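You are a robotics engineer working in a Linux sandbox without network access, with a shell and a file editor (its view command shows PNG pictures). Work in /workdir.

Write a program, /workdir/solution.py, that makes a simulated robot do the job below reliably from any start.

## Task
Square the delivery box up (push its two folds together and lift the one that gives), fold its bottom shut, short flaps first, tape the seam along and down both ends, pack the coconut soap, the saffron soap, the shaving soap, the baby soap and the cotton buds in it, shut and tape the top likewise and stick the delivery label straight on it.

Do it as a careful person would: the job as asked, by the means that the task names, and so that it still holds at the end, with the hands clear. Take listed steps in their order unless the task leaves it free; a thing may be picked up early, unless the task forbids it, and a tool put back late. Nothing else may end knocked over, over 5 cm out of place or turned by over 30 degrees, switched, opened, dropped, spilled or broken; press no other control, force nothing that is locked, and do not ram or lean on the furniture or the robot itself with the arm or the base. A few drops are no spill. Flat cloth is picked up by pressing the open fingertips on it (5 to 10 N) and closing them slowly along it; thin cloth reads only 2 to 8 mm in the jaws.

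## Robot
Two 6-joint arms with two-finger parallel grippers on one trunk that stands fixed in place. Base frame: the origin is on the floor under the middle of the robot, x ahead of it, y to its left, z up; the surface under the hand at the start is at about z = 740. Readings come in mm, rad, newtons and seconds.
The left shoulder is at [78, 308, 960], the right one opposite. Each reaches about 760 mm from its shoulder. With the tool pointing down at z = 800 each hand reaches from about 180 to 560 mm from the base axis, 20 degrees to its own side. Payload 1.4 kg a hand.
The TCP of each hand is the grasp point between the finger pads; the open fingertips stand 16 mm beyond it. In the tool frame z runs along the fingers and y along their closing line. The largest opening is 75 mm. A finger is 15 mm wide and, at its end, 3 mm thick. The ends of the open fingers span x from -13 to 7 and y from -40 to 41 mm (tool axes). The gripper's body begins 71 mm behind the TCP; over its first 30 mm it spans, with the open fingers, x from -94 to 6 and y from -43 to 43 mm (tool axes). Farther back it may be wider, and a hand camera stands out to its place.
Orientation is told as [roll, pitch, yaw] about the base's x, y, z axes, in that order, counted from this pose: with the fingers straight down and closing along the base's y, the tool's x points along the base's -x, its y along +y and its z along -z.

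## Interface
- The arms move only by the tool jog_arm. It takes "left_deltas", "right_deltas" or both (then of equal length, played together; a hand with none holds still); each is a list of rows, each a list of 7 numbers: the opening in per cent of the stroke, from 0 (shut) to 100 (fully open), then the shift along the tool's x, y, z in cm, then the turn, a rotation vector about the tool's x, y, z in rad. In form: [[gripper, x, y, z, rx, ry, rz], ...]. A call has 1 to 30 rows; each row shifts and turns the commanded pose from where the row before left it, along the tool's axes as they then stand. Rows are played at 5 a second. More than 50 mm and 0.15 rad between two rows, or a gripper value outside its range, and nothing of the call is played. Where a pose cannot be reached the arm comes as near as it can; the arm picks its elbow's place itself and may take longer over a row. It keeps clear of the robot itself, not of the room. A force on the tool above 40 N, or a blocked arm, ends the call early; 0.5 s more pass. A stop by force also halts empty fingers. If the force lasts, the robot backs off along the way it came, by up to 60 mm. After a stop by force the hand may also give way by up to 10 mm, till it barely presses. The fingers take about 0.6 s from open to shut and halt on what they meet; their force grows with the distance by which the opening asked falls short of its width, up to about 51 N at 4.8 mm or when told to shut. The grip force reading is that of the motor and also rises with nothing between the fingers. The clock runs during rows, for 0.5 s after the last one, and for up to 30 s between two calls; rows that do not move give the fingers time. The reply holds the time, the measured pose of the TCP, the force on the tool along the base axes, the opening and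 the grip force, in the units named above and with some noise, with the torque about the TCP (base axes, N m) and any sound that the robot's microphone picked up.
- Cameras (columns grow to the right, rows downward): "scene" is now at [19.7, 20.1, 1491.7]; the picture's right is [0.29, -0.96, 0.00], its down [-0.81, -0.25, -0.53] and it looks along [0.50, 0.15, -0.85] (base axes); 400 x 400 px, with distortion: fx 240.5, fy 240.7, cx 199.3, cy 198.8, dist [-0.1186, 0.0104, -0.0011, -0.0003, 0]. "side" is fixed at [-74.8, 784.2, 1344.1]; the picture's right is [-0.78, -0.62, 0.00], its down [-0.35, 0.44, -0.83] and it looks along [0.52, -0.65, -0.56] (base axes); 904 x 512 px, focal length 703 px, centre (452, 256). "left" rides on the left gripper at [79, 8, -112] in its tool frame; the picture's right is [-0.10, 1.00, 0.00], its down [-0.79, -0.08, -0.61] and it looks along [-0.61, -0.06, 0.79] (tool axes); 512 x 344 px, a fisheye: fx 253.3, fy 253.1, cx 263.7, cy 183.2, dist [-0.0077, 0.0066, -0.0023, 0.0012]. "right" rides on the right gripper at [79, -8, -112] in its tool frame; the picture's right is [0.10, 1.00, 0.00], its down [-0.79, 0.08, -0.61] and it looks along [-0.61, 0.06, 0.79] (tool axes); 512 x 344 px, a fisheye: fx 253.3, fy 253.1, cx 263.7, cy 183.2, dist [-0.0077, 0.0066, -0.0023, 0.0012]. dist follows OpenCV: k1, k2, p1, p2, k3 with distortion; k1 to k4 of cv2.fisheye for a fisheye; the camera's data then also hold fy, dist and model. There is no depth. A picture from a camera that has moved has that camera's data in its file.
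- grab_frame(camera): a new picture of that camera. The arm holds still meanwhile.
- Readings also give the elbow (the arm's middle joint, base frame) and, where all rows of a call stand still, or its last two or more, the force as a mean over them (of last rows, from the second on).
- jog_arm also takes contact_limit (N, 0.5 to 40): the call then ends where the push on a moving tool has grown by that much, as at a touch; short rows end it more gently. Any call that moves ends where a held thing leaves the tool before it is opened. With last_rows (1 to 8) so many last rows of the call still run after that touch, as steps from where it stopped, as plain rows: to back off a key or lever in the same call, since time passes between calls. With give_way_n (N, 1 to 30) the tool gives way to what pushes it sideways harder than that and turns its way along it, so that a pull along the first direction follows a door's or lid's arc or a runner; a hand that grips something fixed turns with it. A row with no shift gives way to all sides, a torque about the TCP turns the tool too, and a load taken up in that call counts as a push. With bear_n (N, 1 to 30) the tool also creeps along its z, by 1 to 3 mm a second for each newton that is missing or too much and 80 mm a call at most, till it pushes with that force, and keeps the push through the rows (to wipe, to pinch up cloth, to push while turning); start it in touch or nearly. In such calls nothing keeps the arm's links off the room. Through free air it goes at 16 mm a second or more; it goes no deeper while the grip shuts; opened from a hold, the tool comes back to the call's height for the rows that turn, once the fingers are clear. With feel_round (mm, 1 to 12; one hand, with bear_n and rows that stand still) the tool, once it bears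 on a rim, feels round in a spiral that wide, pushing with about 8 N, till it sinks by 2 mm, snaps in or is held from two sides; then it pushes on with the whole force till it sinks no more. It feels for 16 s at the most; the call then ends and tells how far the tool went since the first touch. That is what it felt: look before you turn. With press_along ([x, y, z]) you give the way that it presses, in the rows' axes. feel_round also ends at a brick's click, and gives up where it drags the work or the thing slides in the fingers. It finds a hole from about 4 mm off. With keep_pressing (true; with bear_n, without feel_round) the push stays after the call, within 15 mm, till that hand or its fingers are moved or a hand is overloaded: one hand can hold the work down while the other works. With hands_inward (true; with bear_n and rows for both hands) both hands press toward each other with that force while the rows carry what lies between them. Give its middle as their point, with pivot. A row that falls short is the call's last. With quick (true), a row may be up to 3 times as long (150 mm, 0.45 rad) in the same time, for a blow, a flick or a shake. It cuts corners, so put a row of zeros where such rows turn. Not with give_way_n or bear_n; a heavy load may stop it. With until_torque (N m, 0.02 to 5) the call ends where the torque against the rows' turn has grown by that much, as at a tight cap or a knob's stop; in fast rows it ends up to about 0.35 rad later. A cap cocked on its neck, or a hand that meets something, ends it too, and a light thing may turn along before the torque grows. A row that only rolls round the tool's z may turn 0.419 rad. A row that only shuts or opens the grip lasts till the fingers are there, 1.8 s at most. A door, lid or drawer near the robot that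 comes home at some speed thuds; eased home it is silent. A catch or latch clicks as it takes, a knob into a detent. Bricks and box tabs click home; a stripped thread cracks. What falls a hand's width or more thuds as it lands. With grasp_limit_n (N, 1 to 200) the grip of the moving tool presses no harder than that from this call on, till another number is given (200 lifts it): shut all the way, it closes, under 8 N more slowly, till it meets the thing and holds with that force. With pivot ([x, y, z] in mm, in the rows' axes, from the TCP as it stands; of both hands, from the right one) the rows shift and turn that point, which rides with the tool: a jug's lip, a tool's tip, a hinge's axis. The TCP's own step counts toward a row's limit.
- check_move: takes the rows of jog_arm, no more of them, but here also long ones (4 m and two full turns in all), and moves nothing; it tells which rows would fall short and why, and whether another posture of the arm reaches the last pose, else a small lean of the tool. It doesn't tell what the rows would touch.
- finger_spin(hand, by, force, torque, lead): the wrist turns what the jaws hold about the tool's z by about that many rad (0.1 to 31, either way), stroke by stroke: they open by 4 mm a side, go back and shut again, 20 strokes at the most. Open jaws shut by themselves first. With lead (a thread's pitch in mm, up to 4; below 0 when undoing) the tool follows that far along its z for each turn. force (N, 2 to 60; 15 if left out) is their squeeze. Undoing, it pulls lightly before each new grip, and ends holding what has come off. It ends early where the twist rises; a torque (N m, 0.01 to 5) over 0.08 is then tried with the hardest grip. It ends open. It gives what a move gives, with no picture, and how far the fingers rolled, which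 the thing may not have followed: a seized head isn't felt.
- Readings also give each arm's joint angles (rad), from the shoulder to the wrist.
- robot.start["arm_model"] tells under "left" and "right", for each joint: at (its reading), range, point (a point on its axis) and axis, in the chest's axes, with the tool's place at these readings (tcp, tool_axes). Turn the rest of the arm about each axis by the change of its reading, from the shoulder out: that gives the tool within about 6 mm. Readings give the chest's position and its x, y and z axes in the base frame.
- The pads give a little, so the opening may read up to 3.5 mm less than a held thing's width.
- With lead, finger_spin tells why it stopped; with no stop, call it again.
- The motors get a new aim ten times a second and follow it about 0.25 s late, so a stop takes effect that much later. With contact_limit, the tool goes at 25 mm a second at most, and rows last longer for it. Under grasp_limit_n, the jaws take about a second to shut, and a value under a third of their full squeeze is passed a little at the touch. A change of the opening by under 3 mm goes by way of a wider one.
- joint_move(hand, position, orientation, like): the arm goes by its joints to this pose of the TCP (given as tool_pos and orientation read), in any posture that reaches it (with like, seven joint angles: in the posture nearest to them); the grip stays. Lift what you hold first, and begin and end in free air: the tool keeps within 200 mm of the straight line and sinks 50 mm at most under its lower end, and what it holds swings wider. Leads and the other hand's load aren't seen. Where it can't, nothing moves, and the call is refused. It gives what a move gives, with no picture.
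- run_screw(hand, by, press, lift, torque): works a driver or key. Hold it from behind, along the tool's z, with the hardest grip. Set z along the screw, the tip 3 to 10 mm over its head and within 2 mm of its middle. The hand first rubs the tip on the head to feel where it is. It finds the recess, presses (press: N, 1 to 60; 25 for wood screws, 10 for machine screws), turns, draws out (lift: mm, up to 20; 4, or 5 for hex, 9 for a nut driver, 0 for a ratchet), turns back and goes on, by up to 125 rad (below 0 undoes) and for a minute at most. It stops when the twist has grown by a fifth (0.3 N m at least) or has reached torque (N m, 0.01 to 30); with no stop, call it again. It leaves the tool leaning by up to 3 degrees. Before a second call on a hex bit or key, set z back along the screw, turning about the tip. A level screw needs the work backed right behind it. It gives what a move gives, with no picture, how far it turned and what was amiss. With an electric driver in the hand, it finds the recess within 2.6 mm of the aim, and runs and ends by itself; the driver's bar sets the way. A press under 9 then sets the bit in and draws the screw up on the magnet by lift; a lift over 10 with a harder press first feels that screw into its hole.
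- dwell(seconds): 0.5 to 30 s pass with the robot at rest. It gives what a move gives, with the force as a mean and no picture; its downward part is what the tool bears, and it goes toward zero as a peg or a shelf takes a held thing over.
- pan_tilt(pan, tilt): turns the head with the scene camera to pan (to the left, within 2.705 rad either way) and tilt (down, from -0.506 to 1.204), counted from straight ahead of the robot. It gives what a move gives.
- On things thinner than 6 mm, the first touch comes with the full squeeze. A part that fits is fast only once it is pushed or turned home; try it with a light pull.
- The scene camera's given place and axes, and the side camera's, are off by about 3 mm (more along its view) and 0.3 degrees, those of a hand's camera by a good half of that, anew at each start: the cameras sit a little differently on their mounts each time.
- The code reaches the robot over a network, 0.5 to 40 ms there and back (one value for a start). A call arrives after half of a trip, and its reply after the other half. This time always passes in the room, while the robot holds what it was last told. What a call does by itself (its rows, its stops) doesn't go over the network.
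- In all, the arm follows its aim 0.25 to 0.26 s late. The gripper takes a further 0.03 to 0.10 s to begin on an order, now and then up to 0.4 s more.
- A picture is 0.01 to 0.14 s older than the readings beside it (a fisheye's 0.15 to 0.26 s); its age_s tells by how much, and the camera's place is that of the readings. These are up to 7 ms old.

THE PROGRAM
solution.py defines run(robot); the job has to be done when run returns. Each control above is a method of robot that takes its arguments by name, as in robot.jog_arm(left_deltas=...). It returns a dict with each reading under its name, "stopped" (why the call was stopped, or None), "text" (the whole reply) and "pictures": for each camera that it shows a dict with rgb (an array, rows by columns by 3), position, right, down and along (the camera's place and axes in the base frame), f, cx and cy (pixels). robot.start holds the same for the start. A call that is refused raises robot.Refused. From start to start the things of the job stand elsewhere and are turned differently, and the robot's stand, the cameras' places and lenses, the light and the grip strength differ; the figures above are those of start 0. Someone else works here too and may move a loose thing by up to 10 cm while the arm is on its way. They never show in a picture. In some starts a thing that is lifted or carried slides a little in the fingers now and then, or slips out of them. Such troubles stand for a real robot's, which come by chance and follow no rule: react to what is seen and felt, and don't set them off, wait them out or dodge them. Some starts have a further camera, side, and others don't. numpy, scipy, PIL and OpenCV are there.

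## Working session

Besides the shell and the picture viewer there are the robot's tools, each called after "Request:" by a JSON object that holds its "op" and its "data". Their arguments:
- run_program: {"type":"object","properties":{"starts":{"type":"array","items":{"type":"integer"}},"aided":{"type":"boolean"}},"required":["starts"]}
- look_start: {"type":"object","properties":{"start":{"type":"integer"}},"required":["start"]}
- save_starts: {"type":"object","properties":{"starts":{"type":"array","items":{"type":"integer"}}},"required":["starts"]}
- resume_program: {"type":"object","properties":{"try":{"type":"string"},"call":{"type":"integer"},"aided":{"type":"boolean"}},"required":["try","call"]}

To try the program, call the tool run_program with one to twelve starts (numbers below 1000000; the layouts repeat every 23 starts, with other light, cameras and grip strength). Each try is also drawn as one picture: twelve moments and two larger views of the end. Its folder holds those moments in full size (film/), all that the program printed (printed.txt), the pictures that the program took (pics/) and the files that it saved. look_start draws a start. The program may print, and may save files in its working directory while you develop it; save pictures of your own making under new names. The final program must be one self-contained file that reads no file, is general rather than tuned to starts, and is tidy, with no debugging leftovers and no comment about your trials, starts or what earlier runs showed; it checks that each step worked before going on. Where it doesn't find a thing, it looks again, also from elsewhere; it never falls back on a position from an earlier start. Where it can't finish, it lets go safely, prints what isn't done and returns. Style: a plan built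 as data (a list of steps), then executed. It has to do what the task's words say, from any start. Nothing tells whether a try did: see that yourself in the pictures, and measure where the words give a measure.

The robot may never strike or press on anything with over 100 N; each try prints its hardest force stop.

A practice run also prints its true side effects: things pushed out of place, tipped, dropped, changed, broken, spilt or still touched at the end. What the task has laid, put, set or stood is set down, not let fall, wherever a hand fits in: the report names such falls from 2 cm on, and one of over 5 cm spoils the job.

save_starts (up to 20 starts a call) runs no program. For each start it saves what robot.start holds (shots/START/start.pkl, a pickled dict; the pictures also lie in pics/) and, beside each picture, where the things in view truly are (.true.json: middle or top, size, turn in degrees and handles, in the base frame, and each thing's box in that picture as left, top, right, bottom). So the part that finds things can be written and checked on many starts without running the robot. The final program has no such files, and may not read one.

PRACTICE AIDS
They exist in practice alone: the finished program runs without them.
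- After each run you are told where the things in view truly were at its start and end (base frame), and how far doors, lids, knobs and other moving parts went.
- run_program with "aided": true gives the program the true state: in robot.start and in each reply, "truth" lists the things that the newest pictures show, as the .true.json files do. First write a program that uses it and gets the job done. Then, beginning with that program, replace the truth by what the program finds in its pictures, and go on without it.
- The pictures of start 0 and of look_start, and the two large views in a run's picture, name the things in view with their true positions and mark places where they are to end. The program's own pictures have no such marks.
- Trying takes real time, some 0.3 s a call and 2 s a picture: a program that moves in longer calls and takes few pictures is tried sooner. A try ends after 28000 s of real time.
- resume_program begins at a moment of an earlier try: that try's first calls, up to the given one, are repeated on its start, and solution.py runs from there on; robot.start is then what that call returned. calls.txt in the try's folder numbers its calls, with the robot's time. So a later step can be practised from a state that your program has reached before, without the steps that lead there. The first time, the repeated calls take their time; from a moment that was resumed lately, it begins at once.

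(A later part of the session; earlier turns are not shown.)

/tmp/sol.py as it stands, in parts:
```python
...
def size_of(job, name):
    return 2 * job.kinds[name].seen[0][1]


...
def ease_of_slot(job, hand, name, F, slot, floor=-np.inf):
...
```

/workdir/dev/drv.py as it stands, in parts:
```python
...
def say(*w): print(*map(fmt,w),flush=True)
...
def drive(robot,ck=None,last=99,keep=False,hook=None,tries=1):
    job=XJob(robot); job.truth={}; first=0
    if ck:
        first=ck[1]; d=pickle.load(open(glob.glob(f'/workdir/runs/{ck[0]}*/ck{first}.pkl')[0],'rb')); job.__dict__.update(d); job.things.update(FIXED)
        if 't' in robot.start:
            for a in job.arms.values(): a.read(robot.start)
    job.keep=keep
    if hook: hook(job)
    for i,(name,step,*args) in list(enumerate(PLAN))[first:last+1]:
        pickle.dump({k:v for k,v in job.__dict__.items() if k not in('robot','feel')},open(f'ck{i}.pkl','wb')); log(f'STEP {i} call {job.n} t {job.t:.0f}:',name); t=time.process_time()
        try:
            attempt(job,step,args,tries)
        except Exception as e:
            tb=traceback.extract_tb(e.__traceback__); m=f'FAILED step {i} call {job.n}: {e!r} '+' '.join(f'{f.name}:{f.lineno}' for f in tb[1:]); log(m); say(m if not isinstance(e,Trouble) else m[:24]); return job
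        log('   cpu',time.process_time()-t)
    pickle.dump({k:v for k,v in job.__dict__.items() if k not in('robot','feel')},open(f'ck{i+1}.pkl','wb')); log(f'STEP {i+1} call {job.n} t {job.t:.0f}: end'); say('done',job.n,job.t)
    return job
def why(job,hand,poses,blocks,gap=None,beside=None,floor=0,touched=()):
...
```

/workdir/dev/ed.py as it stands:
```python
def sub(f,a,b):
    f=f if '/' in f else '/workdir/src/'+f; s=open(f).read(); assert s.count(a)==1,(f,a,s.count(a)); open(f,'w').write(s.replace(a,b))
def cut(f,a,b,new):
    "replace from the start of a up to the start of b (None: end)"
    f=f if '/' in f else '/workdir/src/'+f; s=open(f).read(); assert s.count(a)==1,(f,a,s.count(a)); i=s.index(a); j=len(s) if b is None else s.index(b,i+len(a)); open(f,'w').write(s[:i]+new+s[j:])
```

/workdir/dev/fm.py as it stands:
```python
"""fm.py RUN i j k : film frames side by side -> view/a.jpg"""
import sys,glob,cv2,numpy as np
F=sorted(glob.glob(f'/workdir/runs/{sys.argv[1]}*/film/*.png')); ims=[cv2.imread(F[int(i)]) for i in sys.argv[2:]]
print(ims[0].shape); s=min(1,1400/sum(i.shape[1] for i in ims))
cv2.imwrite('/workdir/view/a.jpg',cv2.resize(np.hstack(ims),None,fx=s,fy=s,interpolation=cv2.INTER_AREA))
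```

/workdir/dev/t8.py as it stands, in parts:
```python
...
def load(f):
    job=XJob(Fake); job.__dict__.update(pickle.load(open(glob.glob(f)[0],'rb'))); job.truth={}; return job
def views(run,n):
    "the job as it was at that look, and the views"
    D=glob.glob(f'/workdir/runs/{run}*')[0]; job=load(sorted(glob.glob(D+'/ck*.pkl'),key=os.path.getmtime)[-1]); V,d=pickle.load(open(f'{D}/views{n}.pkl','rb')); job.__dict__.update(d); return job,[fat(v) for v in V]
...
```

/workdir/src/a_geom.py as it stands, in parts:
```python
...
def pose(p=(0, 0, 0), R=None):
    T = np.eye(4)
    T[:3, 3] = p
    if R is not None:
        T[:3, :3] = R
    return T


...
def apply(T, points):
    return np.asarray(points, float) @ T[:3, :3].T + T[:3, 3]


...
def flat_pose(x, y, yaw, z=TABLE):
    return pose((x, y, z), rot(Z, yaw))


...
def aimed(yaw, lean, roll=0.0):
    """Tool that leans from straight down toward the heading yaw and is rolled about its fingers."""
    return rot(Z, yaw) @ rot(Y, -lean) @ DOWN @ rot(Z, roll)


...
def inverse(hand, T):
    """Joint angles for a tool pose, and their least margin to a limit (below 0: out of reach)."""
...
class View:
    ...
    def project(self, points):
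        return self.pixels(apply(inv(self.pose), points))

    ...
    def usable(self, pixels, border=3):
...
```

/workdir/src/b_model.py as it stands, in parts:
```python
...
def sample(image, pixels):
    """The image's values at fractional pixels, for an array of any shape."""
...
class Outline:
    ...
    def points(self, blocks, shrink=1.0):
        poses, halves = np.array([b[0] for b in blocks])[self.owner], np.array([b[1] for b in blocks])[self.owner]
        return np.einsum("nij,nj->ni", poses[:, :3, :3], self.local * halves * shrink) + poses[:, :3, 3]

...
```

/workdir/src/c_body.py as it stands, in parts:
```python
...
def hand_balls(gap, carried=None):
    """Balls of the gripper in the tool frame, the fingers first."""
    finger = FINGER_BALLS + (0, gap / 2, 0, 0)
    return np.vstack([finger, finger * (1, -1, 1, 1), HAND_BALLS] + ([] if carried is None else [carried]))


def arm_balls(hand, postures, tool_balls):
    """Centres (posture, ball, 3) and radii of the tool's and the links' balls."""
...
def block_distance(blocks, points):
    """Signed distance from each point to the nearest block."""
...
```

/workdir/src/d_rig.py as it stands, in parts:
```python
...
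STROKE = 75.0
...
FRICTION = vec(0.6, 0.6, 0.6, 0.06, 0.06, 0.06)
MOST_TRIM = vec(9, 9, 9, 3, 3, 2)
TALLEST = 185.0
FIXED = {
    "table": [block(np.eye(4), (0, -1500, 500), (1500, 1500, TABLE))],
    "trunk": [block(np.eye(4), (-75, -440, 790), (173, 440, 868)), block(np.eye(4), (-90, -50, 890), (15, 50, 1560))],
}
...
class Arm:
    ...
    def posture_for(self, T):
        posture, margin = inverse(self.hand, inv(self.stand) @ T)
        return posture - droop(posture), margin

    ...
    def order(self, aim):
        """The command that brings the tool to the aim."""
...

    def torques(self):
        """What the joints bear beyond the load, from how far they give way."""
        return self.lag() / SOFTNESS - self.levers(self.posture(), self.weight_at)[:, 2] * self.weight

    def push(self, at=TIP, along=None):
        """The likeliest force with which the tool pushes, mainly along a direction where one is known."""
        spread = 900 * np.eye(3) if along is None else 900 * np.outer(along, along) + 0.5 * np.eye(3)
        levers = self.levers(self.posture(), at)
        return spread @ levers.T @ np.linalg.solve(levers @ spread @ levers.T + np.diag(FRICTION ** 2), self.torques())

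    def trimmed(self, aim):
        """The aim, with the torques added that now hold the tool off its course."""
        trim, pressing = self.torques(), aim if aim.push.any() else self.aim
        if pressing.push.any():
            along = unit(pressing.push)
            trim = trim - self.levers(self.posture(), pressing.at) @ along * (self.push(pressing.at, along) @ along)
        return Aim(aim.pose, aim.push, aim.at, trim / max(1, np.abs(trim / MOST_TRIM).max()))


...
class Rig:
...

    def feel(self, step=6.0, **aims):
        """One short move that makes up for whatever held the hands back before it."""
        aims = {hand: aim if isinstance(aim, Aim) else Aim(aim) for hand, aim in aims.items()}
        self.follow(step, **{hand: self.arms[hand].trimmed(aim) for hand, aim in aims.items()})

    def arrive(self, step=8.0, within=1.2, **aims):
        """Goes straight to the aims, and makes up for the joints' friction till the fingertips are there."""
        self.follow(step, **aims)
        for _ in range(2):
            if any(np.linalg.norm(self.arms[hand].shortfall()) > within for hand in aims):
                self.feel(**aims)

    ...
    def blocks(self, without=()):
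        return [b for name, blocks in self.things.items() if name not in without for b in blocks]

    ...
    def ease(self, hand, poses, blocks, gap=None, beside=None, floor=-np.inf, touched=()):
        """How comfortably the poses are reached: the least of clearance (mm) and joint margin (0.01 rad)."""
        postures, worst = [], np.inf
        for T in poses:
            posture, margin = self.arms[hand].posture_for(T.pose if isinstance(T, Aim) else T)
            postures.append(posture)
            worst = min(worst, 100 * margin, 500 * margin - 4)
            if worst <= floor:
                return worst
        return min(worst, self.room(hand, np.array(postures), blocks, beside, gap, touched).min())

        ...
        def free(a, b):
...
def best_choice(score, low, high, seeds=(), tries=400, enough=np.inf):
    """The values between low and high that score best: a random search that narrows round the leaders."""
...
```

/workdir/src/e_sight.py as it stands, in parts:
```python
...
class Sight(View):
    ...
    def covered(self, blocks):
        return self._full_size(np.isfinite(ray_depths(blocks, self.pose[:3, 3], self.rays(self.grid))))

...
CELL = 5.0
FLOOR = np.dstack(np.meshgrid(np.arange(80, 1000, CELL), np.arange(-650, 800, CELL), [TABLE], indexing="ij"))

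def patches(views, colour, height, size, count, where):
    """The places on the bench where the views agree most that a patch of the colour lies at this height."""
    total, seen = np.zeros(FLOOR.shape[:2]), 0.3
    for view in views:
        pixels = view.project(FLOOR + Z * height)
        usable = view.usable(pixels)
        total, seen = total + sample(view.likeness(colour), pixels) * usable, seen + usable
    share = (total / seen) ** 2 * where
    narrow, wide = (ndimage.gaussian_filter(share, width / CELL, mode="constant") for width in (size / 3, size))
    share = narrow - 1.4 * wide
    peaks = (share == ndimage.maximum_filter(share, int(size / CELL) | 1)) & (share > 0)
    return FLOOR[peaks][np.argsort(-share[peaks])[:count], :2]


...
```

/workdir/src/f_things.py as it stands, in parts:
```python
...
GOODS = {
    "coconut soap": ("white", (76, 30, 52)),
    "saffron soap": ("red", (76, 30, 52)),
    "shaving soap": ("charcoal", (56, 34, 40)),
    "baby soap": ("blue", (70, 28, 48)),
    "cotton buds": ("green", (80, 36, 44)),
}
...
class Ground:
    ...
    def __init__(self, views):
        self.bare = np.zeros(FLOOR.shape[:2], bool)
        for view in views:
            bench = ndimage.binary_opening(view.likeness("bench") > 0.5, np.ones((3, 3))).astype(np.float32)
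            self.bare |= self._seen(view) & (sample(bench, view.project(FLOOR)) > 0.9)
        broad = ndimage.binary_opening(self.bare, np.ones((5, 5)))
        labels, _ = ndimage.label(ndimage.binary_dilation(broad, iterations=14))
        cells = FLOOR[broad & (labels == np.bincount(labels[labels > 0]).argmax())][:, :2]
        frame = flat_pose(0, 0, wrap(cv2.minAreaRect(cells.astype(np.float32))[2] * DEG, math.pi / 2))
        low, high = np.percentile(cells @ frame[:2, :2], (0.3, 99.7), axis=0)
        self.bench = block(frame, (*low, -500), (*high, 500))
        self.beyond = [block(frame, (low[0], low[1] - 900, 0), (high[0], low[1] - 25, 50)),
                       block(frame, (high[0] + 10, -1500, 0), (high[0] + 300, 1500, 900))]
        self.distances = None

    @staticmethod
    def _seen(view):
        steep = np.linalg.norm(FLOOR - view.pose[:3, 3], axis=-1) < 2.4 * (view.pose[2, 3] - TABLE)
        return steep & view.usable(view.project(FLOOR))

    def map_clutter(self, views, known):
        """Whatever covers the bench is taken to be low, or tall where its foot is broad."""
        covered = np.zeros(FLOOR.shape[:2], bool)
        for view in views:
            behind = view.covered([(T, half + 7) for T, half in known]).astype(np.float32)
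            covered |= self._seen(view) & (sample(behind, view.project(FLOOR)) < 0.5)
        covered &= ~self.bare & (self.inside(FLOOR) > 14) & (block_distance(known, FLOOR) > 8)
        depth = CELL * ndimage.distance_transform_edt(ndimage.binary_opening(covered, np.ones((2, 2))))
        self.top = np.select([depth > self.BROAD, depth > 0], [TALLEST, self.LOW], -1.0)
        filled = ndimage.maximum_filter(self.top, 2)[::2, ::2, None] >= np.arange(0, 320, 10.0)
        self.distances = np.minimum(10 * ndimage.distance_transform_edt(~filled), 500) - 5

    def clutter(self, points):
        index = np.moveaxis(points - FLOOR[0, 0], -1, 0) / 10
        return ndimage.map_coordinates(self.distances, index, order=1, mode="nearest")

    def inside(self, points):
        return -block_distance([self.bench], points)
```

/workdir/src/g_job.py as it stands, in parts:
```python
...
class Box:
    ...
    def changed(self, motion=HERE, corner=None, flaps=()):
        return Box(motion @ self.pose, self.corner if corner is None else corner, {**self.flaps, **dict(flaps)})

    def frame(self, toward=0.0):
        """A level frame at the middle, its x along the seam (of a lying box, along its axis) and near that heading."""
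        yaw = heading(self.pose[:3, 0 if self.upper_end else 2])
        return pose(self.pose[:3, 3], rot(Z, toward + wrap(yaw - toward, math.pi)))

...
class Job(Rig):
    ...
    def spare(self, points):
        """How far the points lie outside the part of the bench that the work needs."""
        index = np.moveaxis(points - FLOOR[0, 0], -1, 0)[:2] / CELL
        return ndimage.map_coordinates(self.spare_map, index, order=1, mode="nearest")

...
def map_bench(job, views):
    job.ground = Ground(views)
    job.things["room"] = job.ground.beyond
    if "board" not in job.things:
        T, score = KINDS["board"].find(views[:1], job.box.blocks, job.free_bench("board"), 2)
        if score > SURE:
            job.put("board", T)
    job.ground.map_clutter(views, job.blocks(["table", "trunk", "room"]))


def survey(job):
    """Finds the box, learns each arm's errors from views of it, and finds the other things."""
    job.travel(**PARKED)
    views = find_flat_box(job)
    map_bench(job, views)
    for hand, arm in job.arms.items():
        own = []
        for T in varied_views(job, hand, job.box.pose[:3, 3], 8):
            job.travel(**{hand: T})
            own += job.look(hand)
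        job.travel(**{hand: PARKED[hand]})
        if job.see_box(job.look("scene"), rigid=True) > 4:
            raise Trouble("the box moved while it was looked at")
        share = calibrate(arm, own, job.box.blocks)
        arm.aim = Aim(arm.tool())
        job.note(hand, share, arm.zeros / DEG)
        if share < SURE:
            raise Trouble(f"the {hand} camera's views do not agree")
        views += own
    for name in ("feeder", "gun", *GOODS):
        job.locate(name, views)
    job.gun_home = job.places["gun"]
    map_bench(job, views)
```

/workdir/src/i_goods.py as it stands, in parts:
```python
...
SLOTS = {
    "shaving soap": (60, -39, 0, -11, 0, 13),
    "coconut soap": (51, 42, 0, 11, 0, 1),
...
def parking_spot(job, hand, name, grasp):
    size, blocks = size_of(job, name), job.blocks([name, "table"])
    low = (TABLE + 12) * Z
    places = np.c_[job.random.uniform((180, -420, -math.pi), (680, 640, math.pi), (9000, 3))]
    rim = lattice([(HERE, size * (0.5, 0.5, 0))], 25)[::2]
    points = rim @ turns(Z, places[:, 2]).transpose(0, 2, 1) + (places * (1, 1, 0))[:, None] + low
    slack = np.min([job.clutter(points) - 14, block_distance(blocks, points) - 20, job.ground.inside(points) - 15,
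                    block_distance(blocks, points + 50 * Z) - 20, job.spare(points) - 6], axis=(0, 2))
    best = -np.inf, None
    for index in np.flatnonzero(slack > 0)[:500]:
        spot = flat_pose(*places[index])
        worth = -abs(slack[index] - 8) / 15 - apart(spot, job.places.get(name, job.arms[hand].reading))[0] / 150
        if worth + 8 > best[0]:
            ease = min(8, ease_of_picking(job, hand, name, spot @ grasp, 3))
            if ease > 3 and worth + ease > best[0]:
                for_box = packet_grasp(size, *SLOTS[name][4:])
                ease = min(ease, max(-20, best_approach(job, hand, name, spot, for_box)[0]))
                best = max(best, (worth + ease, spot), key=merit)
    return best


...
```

View /workdir/view/a.jpg

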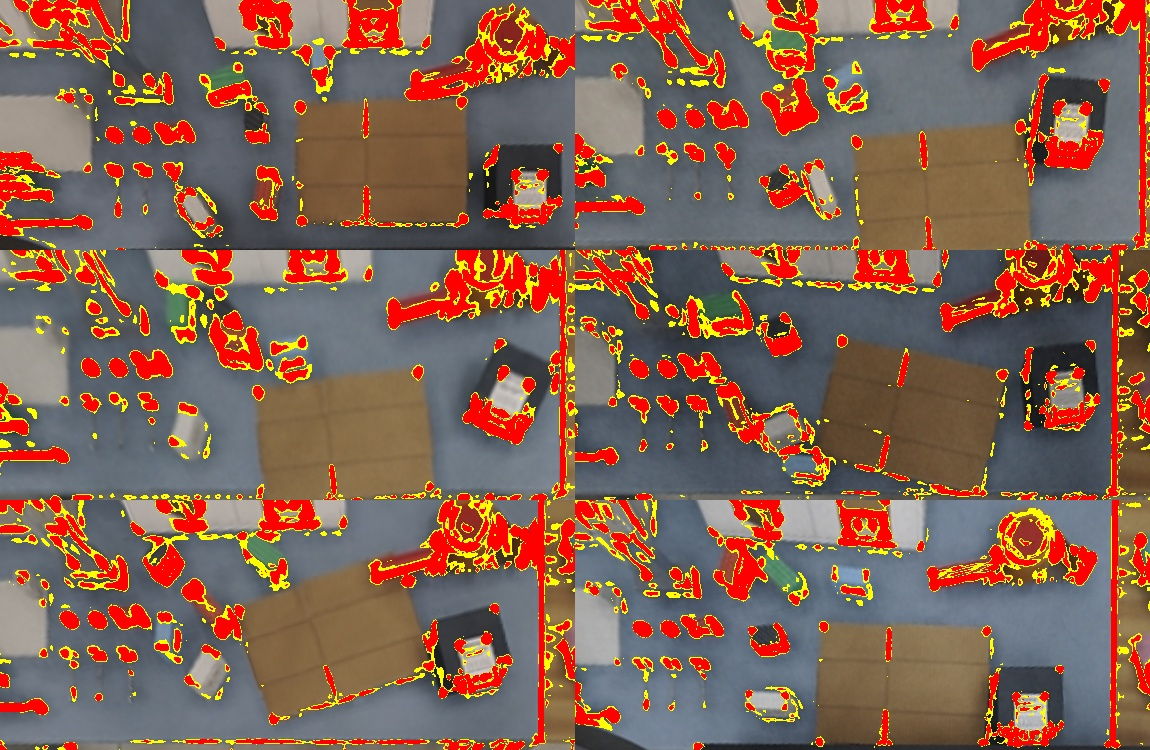

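```bash
cd /workdir && dev/py - <<'EOF'
from t8 import *
job=load('runs/078_start2/ck13.pkl'); job.packed={}
for st in ((400,110,70),(449,135,81),(350,60,60)):
    F0=job.box.frame(1.2); G=flat_pose(st[0],st[1],st[2]*DEG,F0[2,3]); job.box=job.box.changed(G@inv(F0)); F=job.box.frame(1.2); B=job.box.blocks
    for h in (30,26,22,18,14):
        def P(v): return F@pose((v[0],0,TABLE+BOX_FLOOR-F[2,3]+h),aimed(math.pi,-v[1]*DEG))@pose(-TIP)
        r=best_choice(lambda v,f:job.ease('left',[P(v)],B,48),(35,0),(68,35),tries=150)
        say(st,h,r,why(job,'left',[P(r[1])],B,48))
    for name,y,yaw in (('shaving soap',-30,0),('coconut soap',28,0),('cotton buds',-28,180),('saffron soap',24,180)):
        s=1 if yaw==0 else -1
        r=best_choice(lambda v,f:ease_of_slot(job,'left',name,F,(v[0]*s,y,yaw,*v[1:]))-abs(v[1])/5,(45,-14,-10,0),(62,14,10,30),tries=300); say('   ',name,r)
EOF
```

```text
(400 110 70) 30 (5.5 [63 6.8]) l 6:?/61
(400 110 70) 26 (2.0 [63 6.7]) l 2:?/61
(400 110 70) 22 (-2.7 [46 0.00]) l -3:?/61
(400 110 70) 18 (-2.7 [46 0.00]) l -3:?/60
(400 110 70) 14 (-2.4 [62 0.00]) l -2:?/60
    shaving soap (-0.21 [59 -9.9 6.3 13])
    coconut soap (10 [48 5.9 2.5 2.3])
    cotton buds (9.9 [45 10 -8.4 16])
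    saffron soap (11 [46 -4.5 8.2 3.0])
(449 135 81) 30 (5.4 [62 6.5]) l 5:?/61
(449 135 81) 26 (1.9 [62 6.4]) l 2:?/61
(449 135 81) 22 (-1.4 [61 5.7]) l -1:?/61
(449 135 81) 18 (-2.5 [62 0.00]) l -2:?/60
(449 135 81) 14 (-2.4 [62 0.00]) l -2:?/59
    shaving soap (-0.48 [59 -5.4 5.6 7.0])
    coconut soap (10 [48 5.9 2.3 2.3])
    cotton buds (9.9 [45 10 -5.4 17])
    saffron soap (11 [45 -4.6 8.8 3.0])
(350 60 60) 30 (5.5 [63 6.8]) l 6:?/61
(350 60 60) 26 (2.0 [63 6.7]) l 2:?/61
(350 60 60) 22 (-2.7 [46 0.00]) l -3:?/61
(350 60 60) 18 (-2.7 [46 0.00]) l -3:?/61
(350 60 60) 14 (-2.4 [62 0.00]) l -2:?/60
    shaving soap (0.43 [60 -6.3 10 9.4])
    coconut soap (10 [48 5.9 2.5 2.3])
    cotton buds (9.9 [45 10 -8.4 16])
    saffron soap (11 [46 -4.5 8.2 3.0])
```

```bash
cd /workdir && dev/py - <<'EOF'
from t8 import *
job=load('runs/078_start2/ck13.pkl'); job.packed={}
for st in ((400,110,70),(449,135,81)):
    F0=job.box.frame(1.2); G=flat_pose(st[0],st[1],st[2]*DEG,F0[2,3]); job.box=job.box.changed(G@inv(F0)); F=job.box.frame(1.2); B=job.box.blocks
    for h in (30,26,22):
        def P(v): return F@pose(R=rot(Z,math.pi))@pose((v[0],0,TABLE+BOX_FLOOR-F[2,3]+h),aimed(math.pi,-v[1]*DEG))@pose(-TIP)
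        r=best_choice(lambda v,f:job.ease('left',[P(v)],B,48),(35,0),(68,35),tries=150)
        say(st,h,r,why(job,'left',[P(r[1])],B,48))
    for name,y,yaw in (('shaving soap',-30,180),('shaving soap',28,180),('saffron soap',-28,0),('cotton buds',28,180),('baby soap',0,0)):
        s=1 if yaw==0 else -1; L=size_of(job,name)[0]/2-16
        r=best_choice(lambda v,f:ease_of_slot(job,'left',name,F,(v[0]*s,y,yaw,*v[1:]))-abs(v[1])/5,(45,-14,-L,0),(62,14,L,30),tries=300); say('   ',name,y,yaw,r)
EOF
```

```text
(400 110 70) 30 (6.8 [68 8.9]) l 7:?/61
(400 110 70) 26 (3.0 [67 8.4]) l 3:?/61
(400 110 70) 22 (-0.36 [67 8.4]) l -0:?/79
    shaving soap -30 180 (1.2 [62 6.8 12 11])
    shaving soap 28 180 (-1.0 [58 -3.0 5.6 0.00])
    saffron soap -28 0 (10 [48 -7.7 22 8.6])
    cotton buds 28 180 (5.2 [54 -5.5 3.0 3.8])
    baby soap 0 0 (12 [52 -0.92 13 7.8])
(449 135 81) 30 (7.0 [68 9.9]) l 7:?/61
(449 135 81) 26 (3.3 [68 9.0]) l 3:?/61
(449 135 81) 22 (-0.03 [68 8.8]) l -0:?/61
    shaving soap -30 180 (5.6 [45 14 -9.8 16])
    shaving soap 28 180 (-1.3 [50 -2.9 -3.1 0.00])
    saffron soap -28 0 (11 [48 -7.3 19 2.5])
    cotton buds 28 180 (5.9 [50 -5.8 9.2 4.8])
    baby soap 0 0 (12 [52 -1.7 14 8.1])
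```

```bash
cd /workdir && cat >> dev/t8.py <<'EOF'
def face_pics(job,V,face,scale=2):
    F=job.box.frame(); ims=[]
    a,b=np.meshgrid(np.arange(120,-120,-1/scale) if face=='top' else np.arange(70,-50,-1/scale),np.arange(60,-60,-1/scale),indexing='ij')
    P=np.dstack([a,b,0*a+LID] if face=='top' else [0*a+(END if face=='far' else -END),b,a])
    for v in V:
        p=v.project(apply(F,P)); im=sample(v.rgb,p).copy(); im[~v.usable(p)]//=2; ims.append((255*(im/255.)**.75).astype(np.uint8))
    return ims
EOF
ls runs/078_start1 | grep -E "views(2[7-9]|3[0-9])[0-9]" | tr '\n' ' '; dev/py - <<'EOF'
from t8 import *
ims=[]
for n in (290,343):
    job,V=views('078_start1',n); ims+=face_pics(job,V,'top'); print([v.camera for v in V])
cv2.imwrite('view/a.jpg',np.hstack(ims)[...,::-1])
EOF
```

```text
views283.pkl views288.pkl views290.pkl views343.pkl views371.pkl views380.pkl views390.pkl ['left']Traceback (most recent call last):
  File "<stdin>", line 4, in <module>
  File "/workdir/dev/t8.py", line 18, in views
    D=glob.glob(f'/workdir/runs/{run}*')[0]; job=load(sorted(glob.glob(D+'/ck*.pkl'),key=os.path.getmtime)[-1]); V,d=pickle.load(open(f'{D}/views{n}.pkl','rb')); job.__dict__.update(d); return job,[fat(v) for v in V]
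                                                                                                                                 ~~~~^^^^^^^^^^^^^^^^^^^^^^^^^^
FileNotFoundError: [Errno 2] No such file or directory: '/workdir/runs/078_start13/views343.pkl'
```

View /workdir/view/a.jpg

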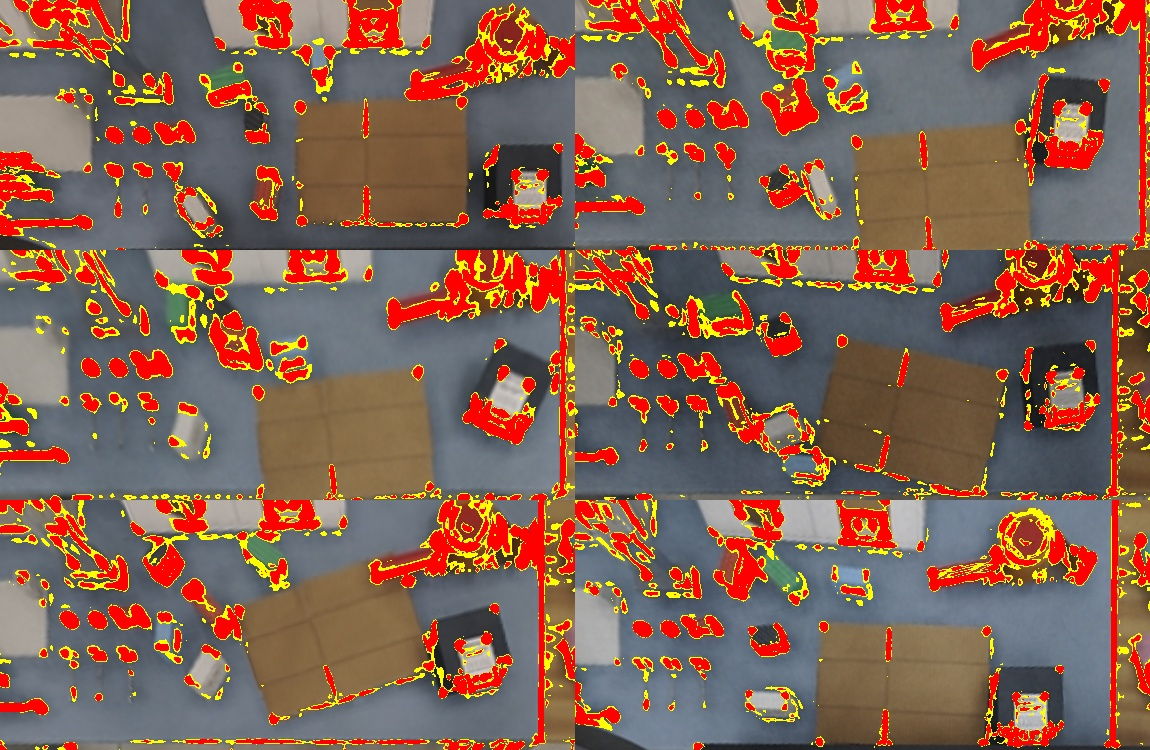

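```bash
cd /workdir && sed -i "s|D=glob.glob(f'/workdir/runs/{run}\*')\[0\]|D=sorted(glob.glob(f'/workdir/runs/{run}*'))[0]|" dev/t8.py && sed -i "s|open(glob.glob(f'/workdir/runs/{ck\[0\]}\*/ck{first}.pkl')\[0\]|open(sorted(glob.glob(f'/workdir/runs/{ck[0]}*'))[0]+f'/ck{first}.pkl'|" dev/drv.py && sed -i "s|F=sorted(glob.glob(f'/workdir/runs/{sys.argv\[1\]}\*/film/\*.png'))|F=sorted(glob.glob(sorted(glob.glob(f'/workdir/runs/{sys.argv[1]}*'))[0]+'/film/*.png'))|" dev/fm.py; rm view/a.jpg; dev/py - <<'EOF'
from t8 import *
ims=[]
for n in (283,343,371):
    job,V=views('078_start1',n); ims+=face_pics(job,V,'top'); print([v.camera for v in V])
cv2.imwrite('view/a.jpg',cv2.resize(np.hstack(ims)[...,::-1],None,fx=.7,fy=.7))
EOF
```

```text
['scene', 'left', 'right']
['scene', 'left', 'right']
['right']
```

View /workdir/view/a.jpg

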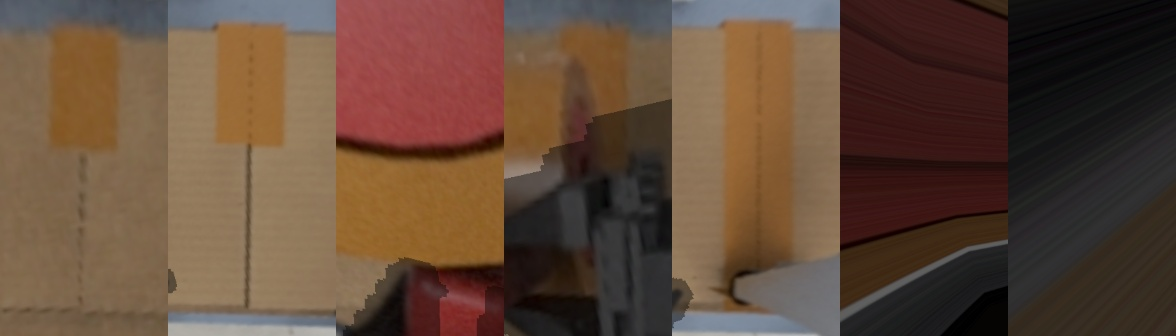

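```bash
cd /workdir && cp -r src /tmp/src_078 && dev/py - <<'EOF'
from ed import *
# ---- rig
f='src/d_rig.py'
sub(f,'MOST_TRIM = vec(9, 9, 9, 3, 3, 2)\n','FIRM, GENTLE = vec(7, 7, 7, 2.2, 2.2, 2), vec(2.2, 2.2, 2.2, 0.9, 0.9, 0.7)\nMOST_LAG = 0.26\n')
sub(f,'def trimmed(self, aim):','def trimmed(self, aim, most):')
sub(f,'np.abs(trim / MOST_TRIM)','np.abs(trim / most)')
sub(f,'def feel(self, step=6.0, **aims):','def feel(self, step=6.0, most=FIRM, **aims):')
sub(f,'self.arms[hand].trimmed(aim) for','self.arms[hand].trimmed(aim, most) for')
sub(f,'                self.feel(**aims)','                self.feel(most=GENTLE, **aims)')
sub(f,'''            worst = min(worst, 100 * margin, 500 * margin - 4)
''','''            worst = min(worst, 100 * margin, 500 * margin - 4)
            if isinstance(T, Aim) and T.push.any() and margin > 0:
                worst = min(worst, self.arms[hand].ease_of_pushing(T))
''')
sub(f,'''    def torques(self):''','''    def ease_of_pushing(self, aim):
        """A push is told as a pose beyond the aim, which must not lie too far off, nor in the robot's trunk."""
        told = inverse(self.hand, self.order(aim))[0]
        centres, radii = arm_balls(self.hand, told, hand_balls(STROKE / 2))
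        lag = np.abs(told + self.zeros - self.posture_for(aim.pose)[0]).max()
        return min(400 * (MOST_LAG - lag), (block_distance(FIXED["trunk"], centres) - radii).min())

    def torques(self):''')
# ---- ground
f='src/f_things.py'
sub(f,'        self.distances = None\n','        self.distances = self.litter_map = None\n')
sub(f,'''    def clutter(self, points):''','''    def map_litter(self, view, known):
        """Thin things show only as specks; the bench between specks that lie close together is not free."""
        odd = np.abs(view.tints - ndimage.median_filter(view.tints, (9, 9, 1))).max(-1) > 0.07
        odd &= ~view.covered([(T, half + 12) for T, half in known])
        specks = self._seen(view) & (sample(odd.astype(np.float32), view.project(FLOOR)) > 0.3) & (self.inside(FLOOR) > 30)
        far = CELL * ndimage.distance_transform_edt(~specks)
        self.litter_map = np.where(far > 80, far, 80 - CELL * ndimage.distance_transform_edt(far <= 80))

    def litter(self, points):
        return on_floor(self.litter_map, points)

    def clutter(self, points):''')
sub(f,'''        self.top = np.select([depth > self.BROAD, depth > 0], [TALLEST, self.LOW], -1.0)
        filled = ndimage.maximum_filter(self.top, 2)''','''        top = np.select([depth > self.BROAD, depth > 0], [TALLEST, self.LOW], -1.0)
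        filled = ndimage.maximum_filter(top, 2)''')
sub('src/e_sight.py','''def patches(views''','''def on_floor(values, points):
    """A floor map's values under the points."""
    return ndimage.map_coordinates(values, np.moveaxis(points - FLOOR[0, 0], -1, 0)[:2] / CELL, order=1, mode="nearest")


def patches(views''')
f='src/g_job.py'
sub(f,'''        index = np.moveaxis(points - FLOOR[0, 0], -1, 0)[:2] / CELL
        return ndimage.map_coordinates(self.spare_map, index, order=1, mode="nearest")''','''        return on_floor(self.spare_map, points)''')
sub(f,'''    job.ground.map_clutter(views, job.blocks(["table", "trunk", "room"]))
''','''    known = job.blocks(["table", "trunk", "room"])
    job.ground.map_clutter(views, known)
    job.ground.map_litter(views[0], known)
''')
sub(f,'''        views += own
''','''        views += own
    map_bench(job, views)
''')
# ---- goods
f='src/i_goods.py'
cut(f,'    "shaving soap": (60, -39','}\nBOX_FLOOR','''    "coconut soap": (51, 31, 0, 7, 3, 2),
    "saffron soap": (51, -31, 0, -8, 4, 4),
    "shaving soap": (-45, -31, 180, 13, -5, 16),
    "baby soap": (52, 0, 0, 0, 8, 8),
    "cotton buds": (-51, 28, 180, -6, 4, 4),
''')
sub(f,'block_distance(blocks, points + 50 * Z) - 20, job.spare(points) - 6], axis=(0, 2))','block_distance(blocks, points + 50 * Z) - 20, job.spare(points) - 6, job.ground.litter(points) - 4],\n                   axis=(0, 2))')
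EOF
cat dev/ed.py; sed -n 8,18p src/i_goods.py; cat dev/dry.py dev/dryall.sh; grep -n "sc{k}" -B12 dev/t6.py | head -40
```

```text
def sub(f,a,b):
    f=f if '/' in f else '/workdir/src/'+f; s=open(f).read(); assert s.count(a)==1,(f,a,s.count(a)); open(f,'w').write(s.replace(a,b))
def cut(f,a,b,new):
    "replace from the start of a up to the start of b (None: end)"
    f=f if '/' in f else '/workdir/src/'+f; s=open(f).read(); assert s.count(a)==1,(f,a,s.count(a)); i=s.index(a); j=len(s) if b is None else s.index(b,i+len(a)); open(f,'w').write(s[:i]+new+s[j:])
# the hand fits in only with its camera toward an end wall and tilted up.
SLOTS = {
    "coconut soap": (51, 31, 0, 7, 3, 2),
    "saffron soap": (51, -31, 0, -8, 4, 4),
    "shaving soap": (-45, -31, 180, 13, -5, 16),
    "baby soap": (52, 0, 0, 0, 8, 8),
    "cotton buds": (-51, 28, 180, -6, 4, 4),
}
BOX_FLOOR = 2 * CARD


"""offline dry run of the plan with perfect physics and no vision: dry.py [layouts] [verbose]"""
import sys,inspect; sys.path.insert(0,'/workdir/dev')
from t8 import *
import i_goods,j_tape,k_label,f_things
class Dry(XJob):
    def call(s,control,**kw):
        s.n+=1; fs=[]; f=sys._getframe()
        while f: fs.append(f.f_code.co_name); f=f.f_back
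        s.t+=kw.get('seconds',0)+(0.5+0.2*max([len(v) for k,v in kw.items() if 'deltas' in k]) if control=='jog_arm' else 0)
        for h,a in s.arms.items():
            if h+'_deltas' in kw:
                r=np.array(kw[h+'_deltas']); assert np.linalg.norm(r[:,1:4],axis=1).max()<=5 and np.linalg.norm(r[:,4:],axis=1).max()<=.15 and 0<=r[0,0]<=100
                a.reading=forward(h,(a.posture_for(a.aim.pose)[0]-a.zeros+UNREAD_FLEX*inverse(h,a.command)[0])/(1+UNREAD_FLEX))
                g={'pinch':2.4,'lift_packet':31,'take_gun':21.8}
                if a.opening>0: a.gap=a.opening; a.stop=0
                else:
                    if 'grip' in fs: a.stop=max(g.get(n,0) for n in fs)
                    a.gap=getattr(a,'stop',0)
        if control=='jog_arm':
            (p,ra),(q,rb)=(a.body(inverse(h,a.command)[0],a.gap,True) for h,a in s.arms.items()); d=(cdist(p[0],q[0])-ra[:,None]-rb).min()
            if d<14: s.warn[('arms',fs[[i for i,n in enumerate(fs) if n not in('call','play','follow','feel','arrive','grip','travel','step')][0]])]=round(d)
        if 'roll_along' in fs: s.rips+=0.5
        return dict(text='',stopped=None)
    def look(s,*c): s.pics+=len(c); return [None]*len(c)
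    def see_box(s,views=None,loose=(),rigid=False): views or s.watch_box(); return 0
Kind.refine=lambda s,v,T,*a:(T,1.0)
for m in (i_goods,j_tape,k_label): m.see_hold=lambda job,h,v:job.held[h][1]
k_label.contrast=lambda *a:[1]
for k in eval(sys.argv[1]):
    job=fake(k); job.__class__=Dry; job.pics=0; job.warn={}; job.gun_home=job.places["gun"]; t=time.time(); out=[]
    Kind.find=lambda s,*a,**k:(job.gun_home if s.colour=='red' else label_place(job),1.0)
    def note(*w):
        if len(sys.argv)>2 and w[0] in sys.argv[2].split(','): say('   ',*w)
    if len(sys.argv)>3: explain(job,sys.modules[sys.argv[3]])
    job.note=note; job.travel(**PARKED)
    for i,(name,step,*args) in list(enumerate(PLAN))[1:]:
        try: step(job,*args)
        except Exception as e:
            tb=traceback.extract_tb(e.__traceback__); print(k,f'FAILED step {i}: {e!r} '+' '.join(f'{f.name}:{f.lineno}' for f in tb[1:])); del job.note; pickle.dump({k:v for k,v in job.__dict__.items() if k!='robot'},open(f'/tmp/fail{k}.pkl','wb')); break
    else: print(k,'ok calls',job.n,'pics',job.pics,'t',round(job.t),'cpu',round(time.time()-t),job.warn)
cd /workdir; export OMP_NUM_THREADS=1 OPENBLAS_NUM_THREADS=1
python3 dev/dry.py [5,2,6,16,7,9] $1 > /tmp/o1 2>&1 & python3 dev/dry.py [13,0,3,18,21,22] $1 > /tmp/o2 2>&1; wait; cat /tmp/o1 /tmp/o2 | cut -c1-250
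4-ims=[];maps=[]
5-for k in KS:
6-    V,b,A=cal(k); C=towards(k,b); l=LAY[k]; t=time.time()
7-    if len(V)>17: V=V[:1]+V[1:13:2]+V[13:15]+V[15:27:2]+V[27:]
8-    TR={n:flat_pose(x[0],x[1],x[2]*DEG) for n,x in l['goods'].items()}; TR['feeder']=flat_pose(*l['feeder'][:2],(l['feeder'][2]+90)*DEG)@pose((-38,0,0)); TR['gun']=flat_pose(*l['gun'][:2],l['gun'][2]*DEG)
9-    P={'box':flat_pose(*b)}; known=lambda:[x for n,T in P.items() for x in placed(T,KINDS[n].solid)]; print(k,end=' '); G=Ground(V)
10-    for n in list(KINDS)[1:]:
11-        T,sc=KINDS[n].find(V[:1] if n=='board' else V,known(),(G.inside(FLOOR)>0)&(block_distance(known(),FLOOR+25*Z)>0)&(np.abs(FLOOR[...,1]-b[1])<480)); P[n]=T
12-        D=inv(C@TR[n])@T if n in TR else T
13-        print(n[:3],'%.2f (%.0f %.0f %.0f)'%(sc,*D[:2,3],wrap(heading(D[:3,0]),np.pi)/DEG),end=' ')
14-    t1=time.time(); G.map_clutter(V,known()); print('| %.0f %.1f'%(t1-t,time.time()-t1),apply(G.bench[0],-G.bench[1])[:2].round(),round(heading(G.bench[0][:3,0])/DEG,1))
15-    im=np.zeros(FLOOR.shape,np.uint8); im[G.inside(FLOOR)>0]=(90,60,30); im[block_distance(known(),FLOOR+Z*5)<0]=(0,160,0); m=G.top>0; im[m]=np.c_[0*G.top[m],255-G.top[m]*1.25,255+0*G.top[m]]
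16:    maps.append(cv2.resize(im[::-1,::-1],None,fx=1.5,fy=1.5,interpolation=0)); pickle.dump((P,G,A),open(f'/tmp/sc{k}.pkl','wb'))
```

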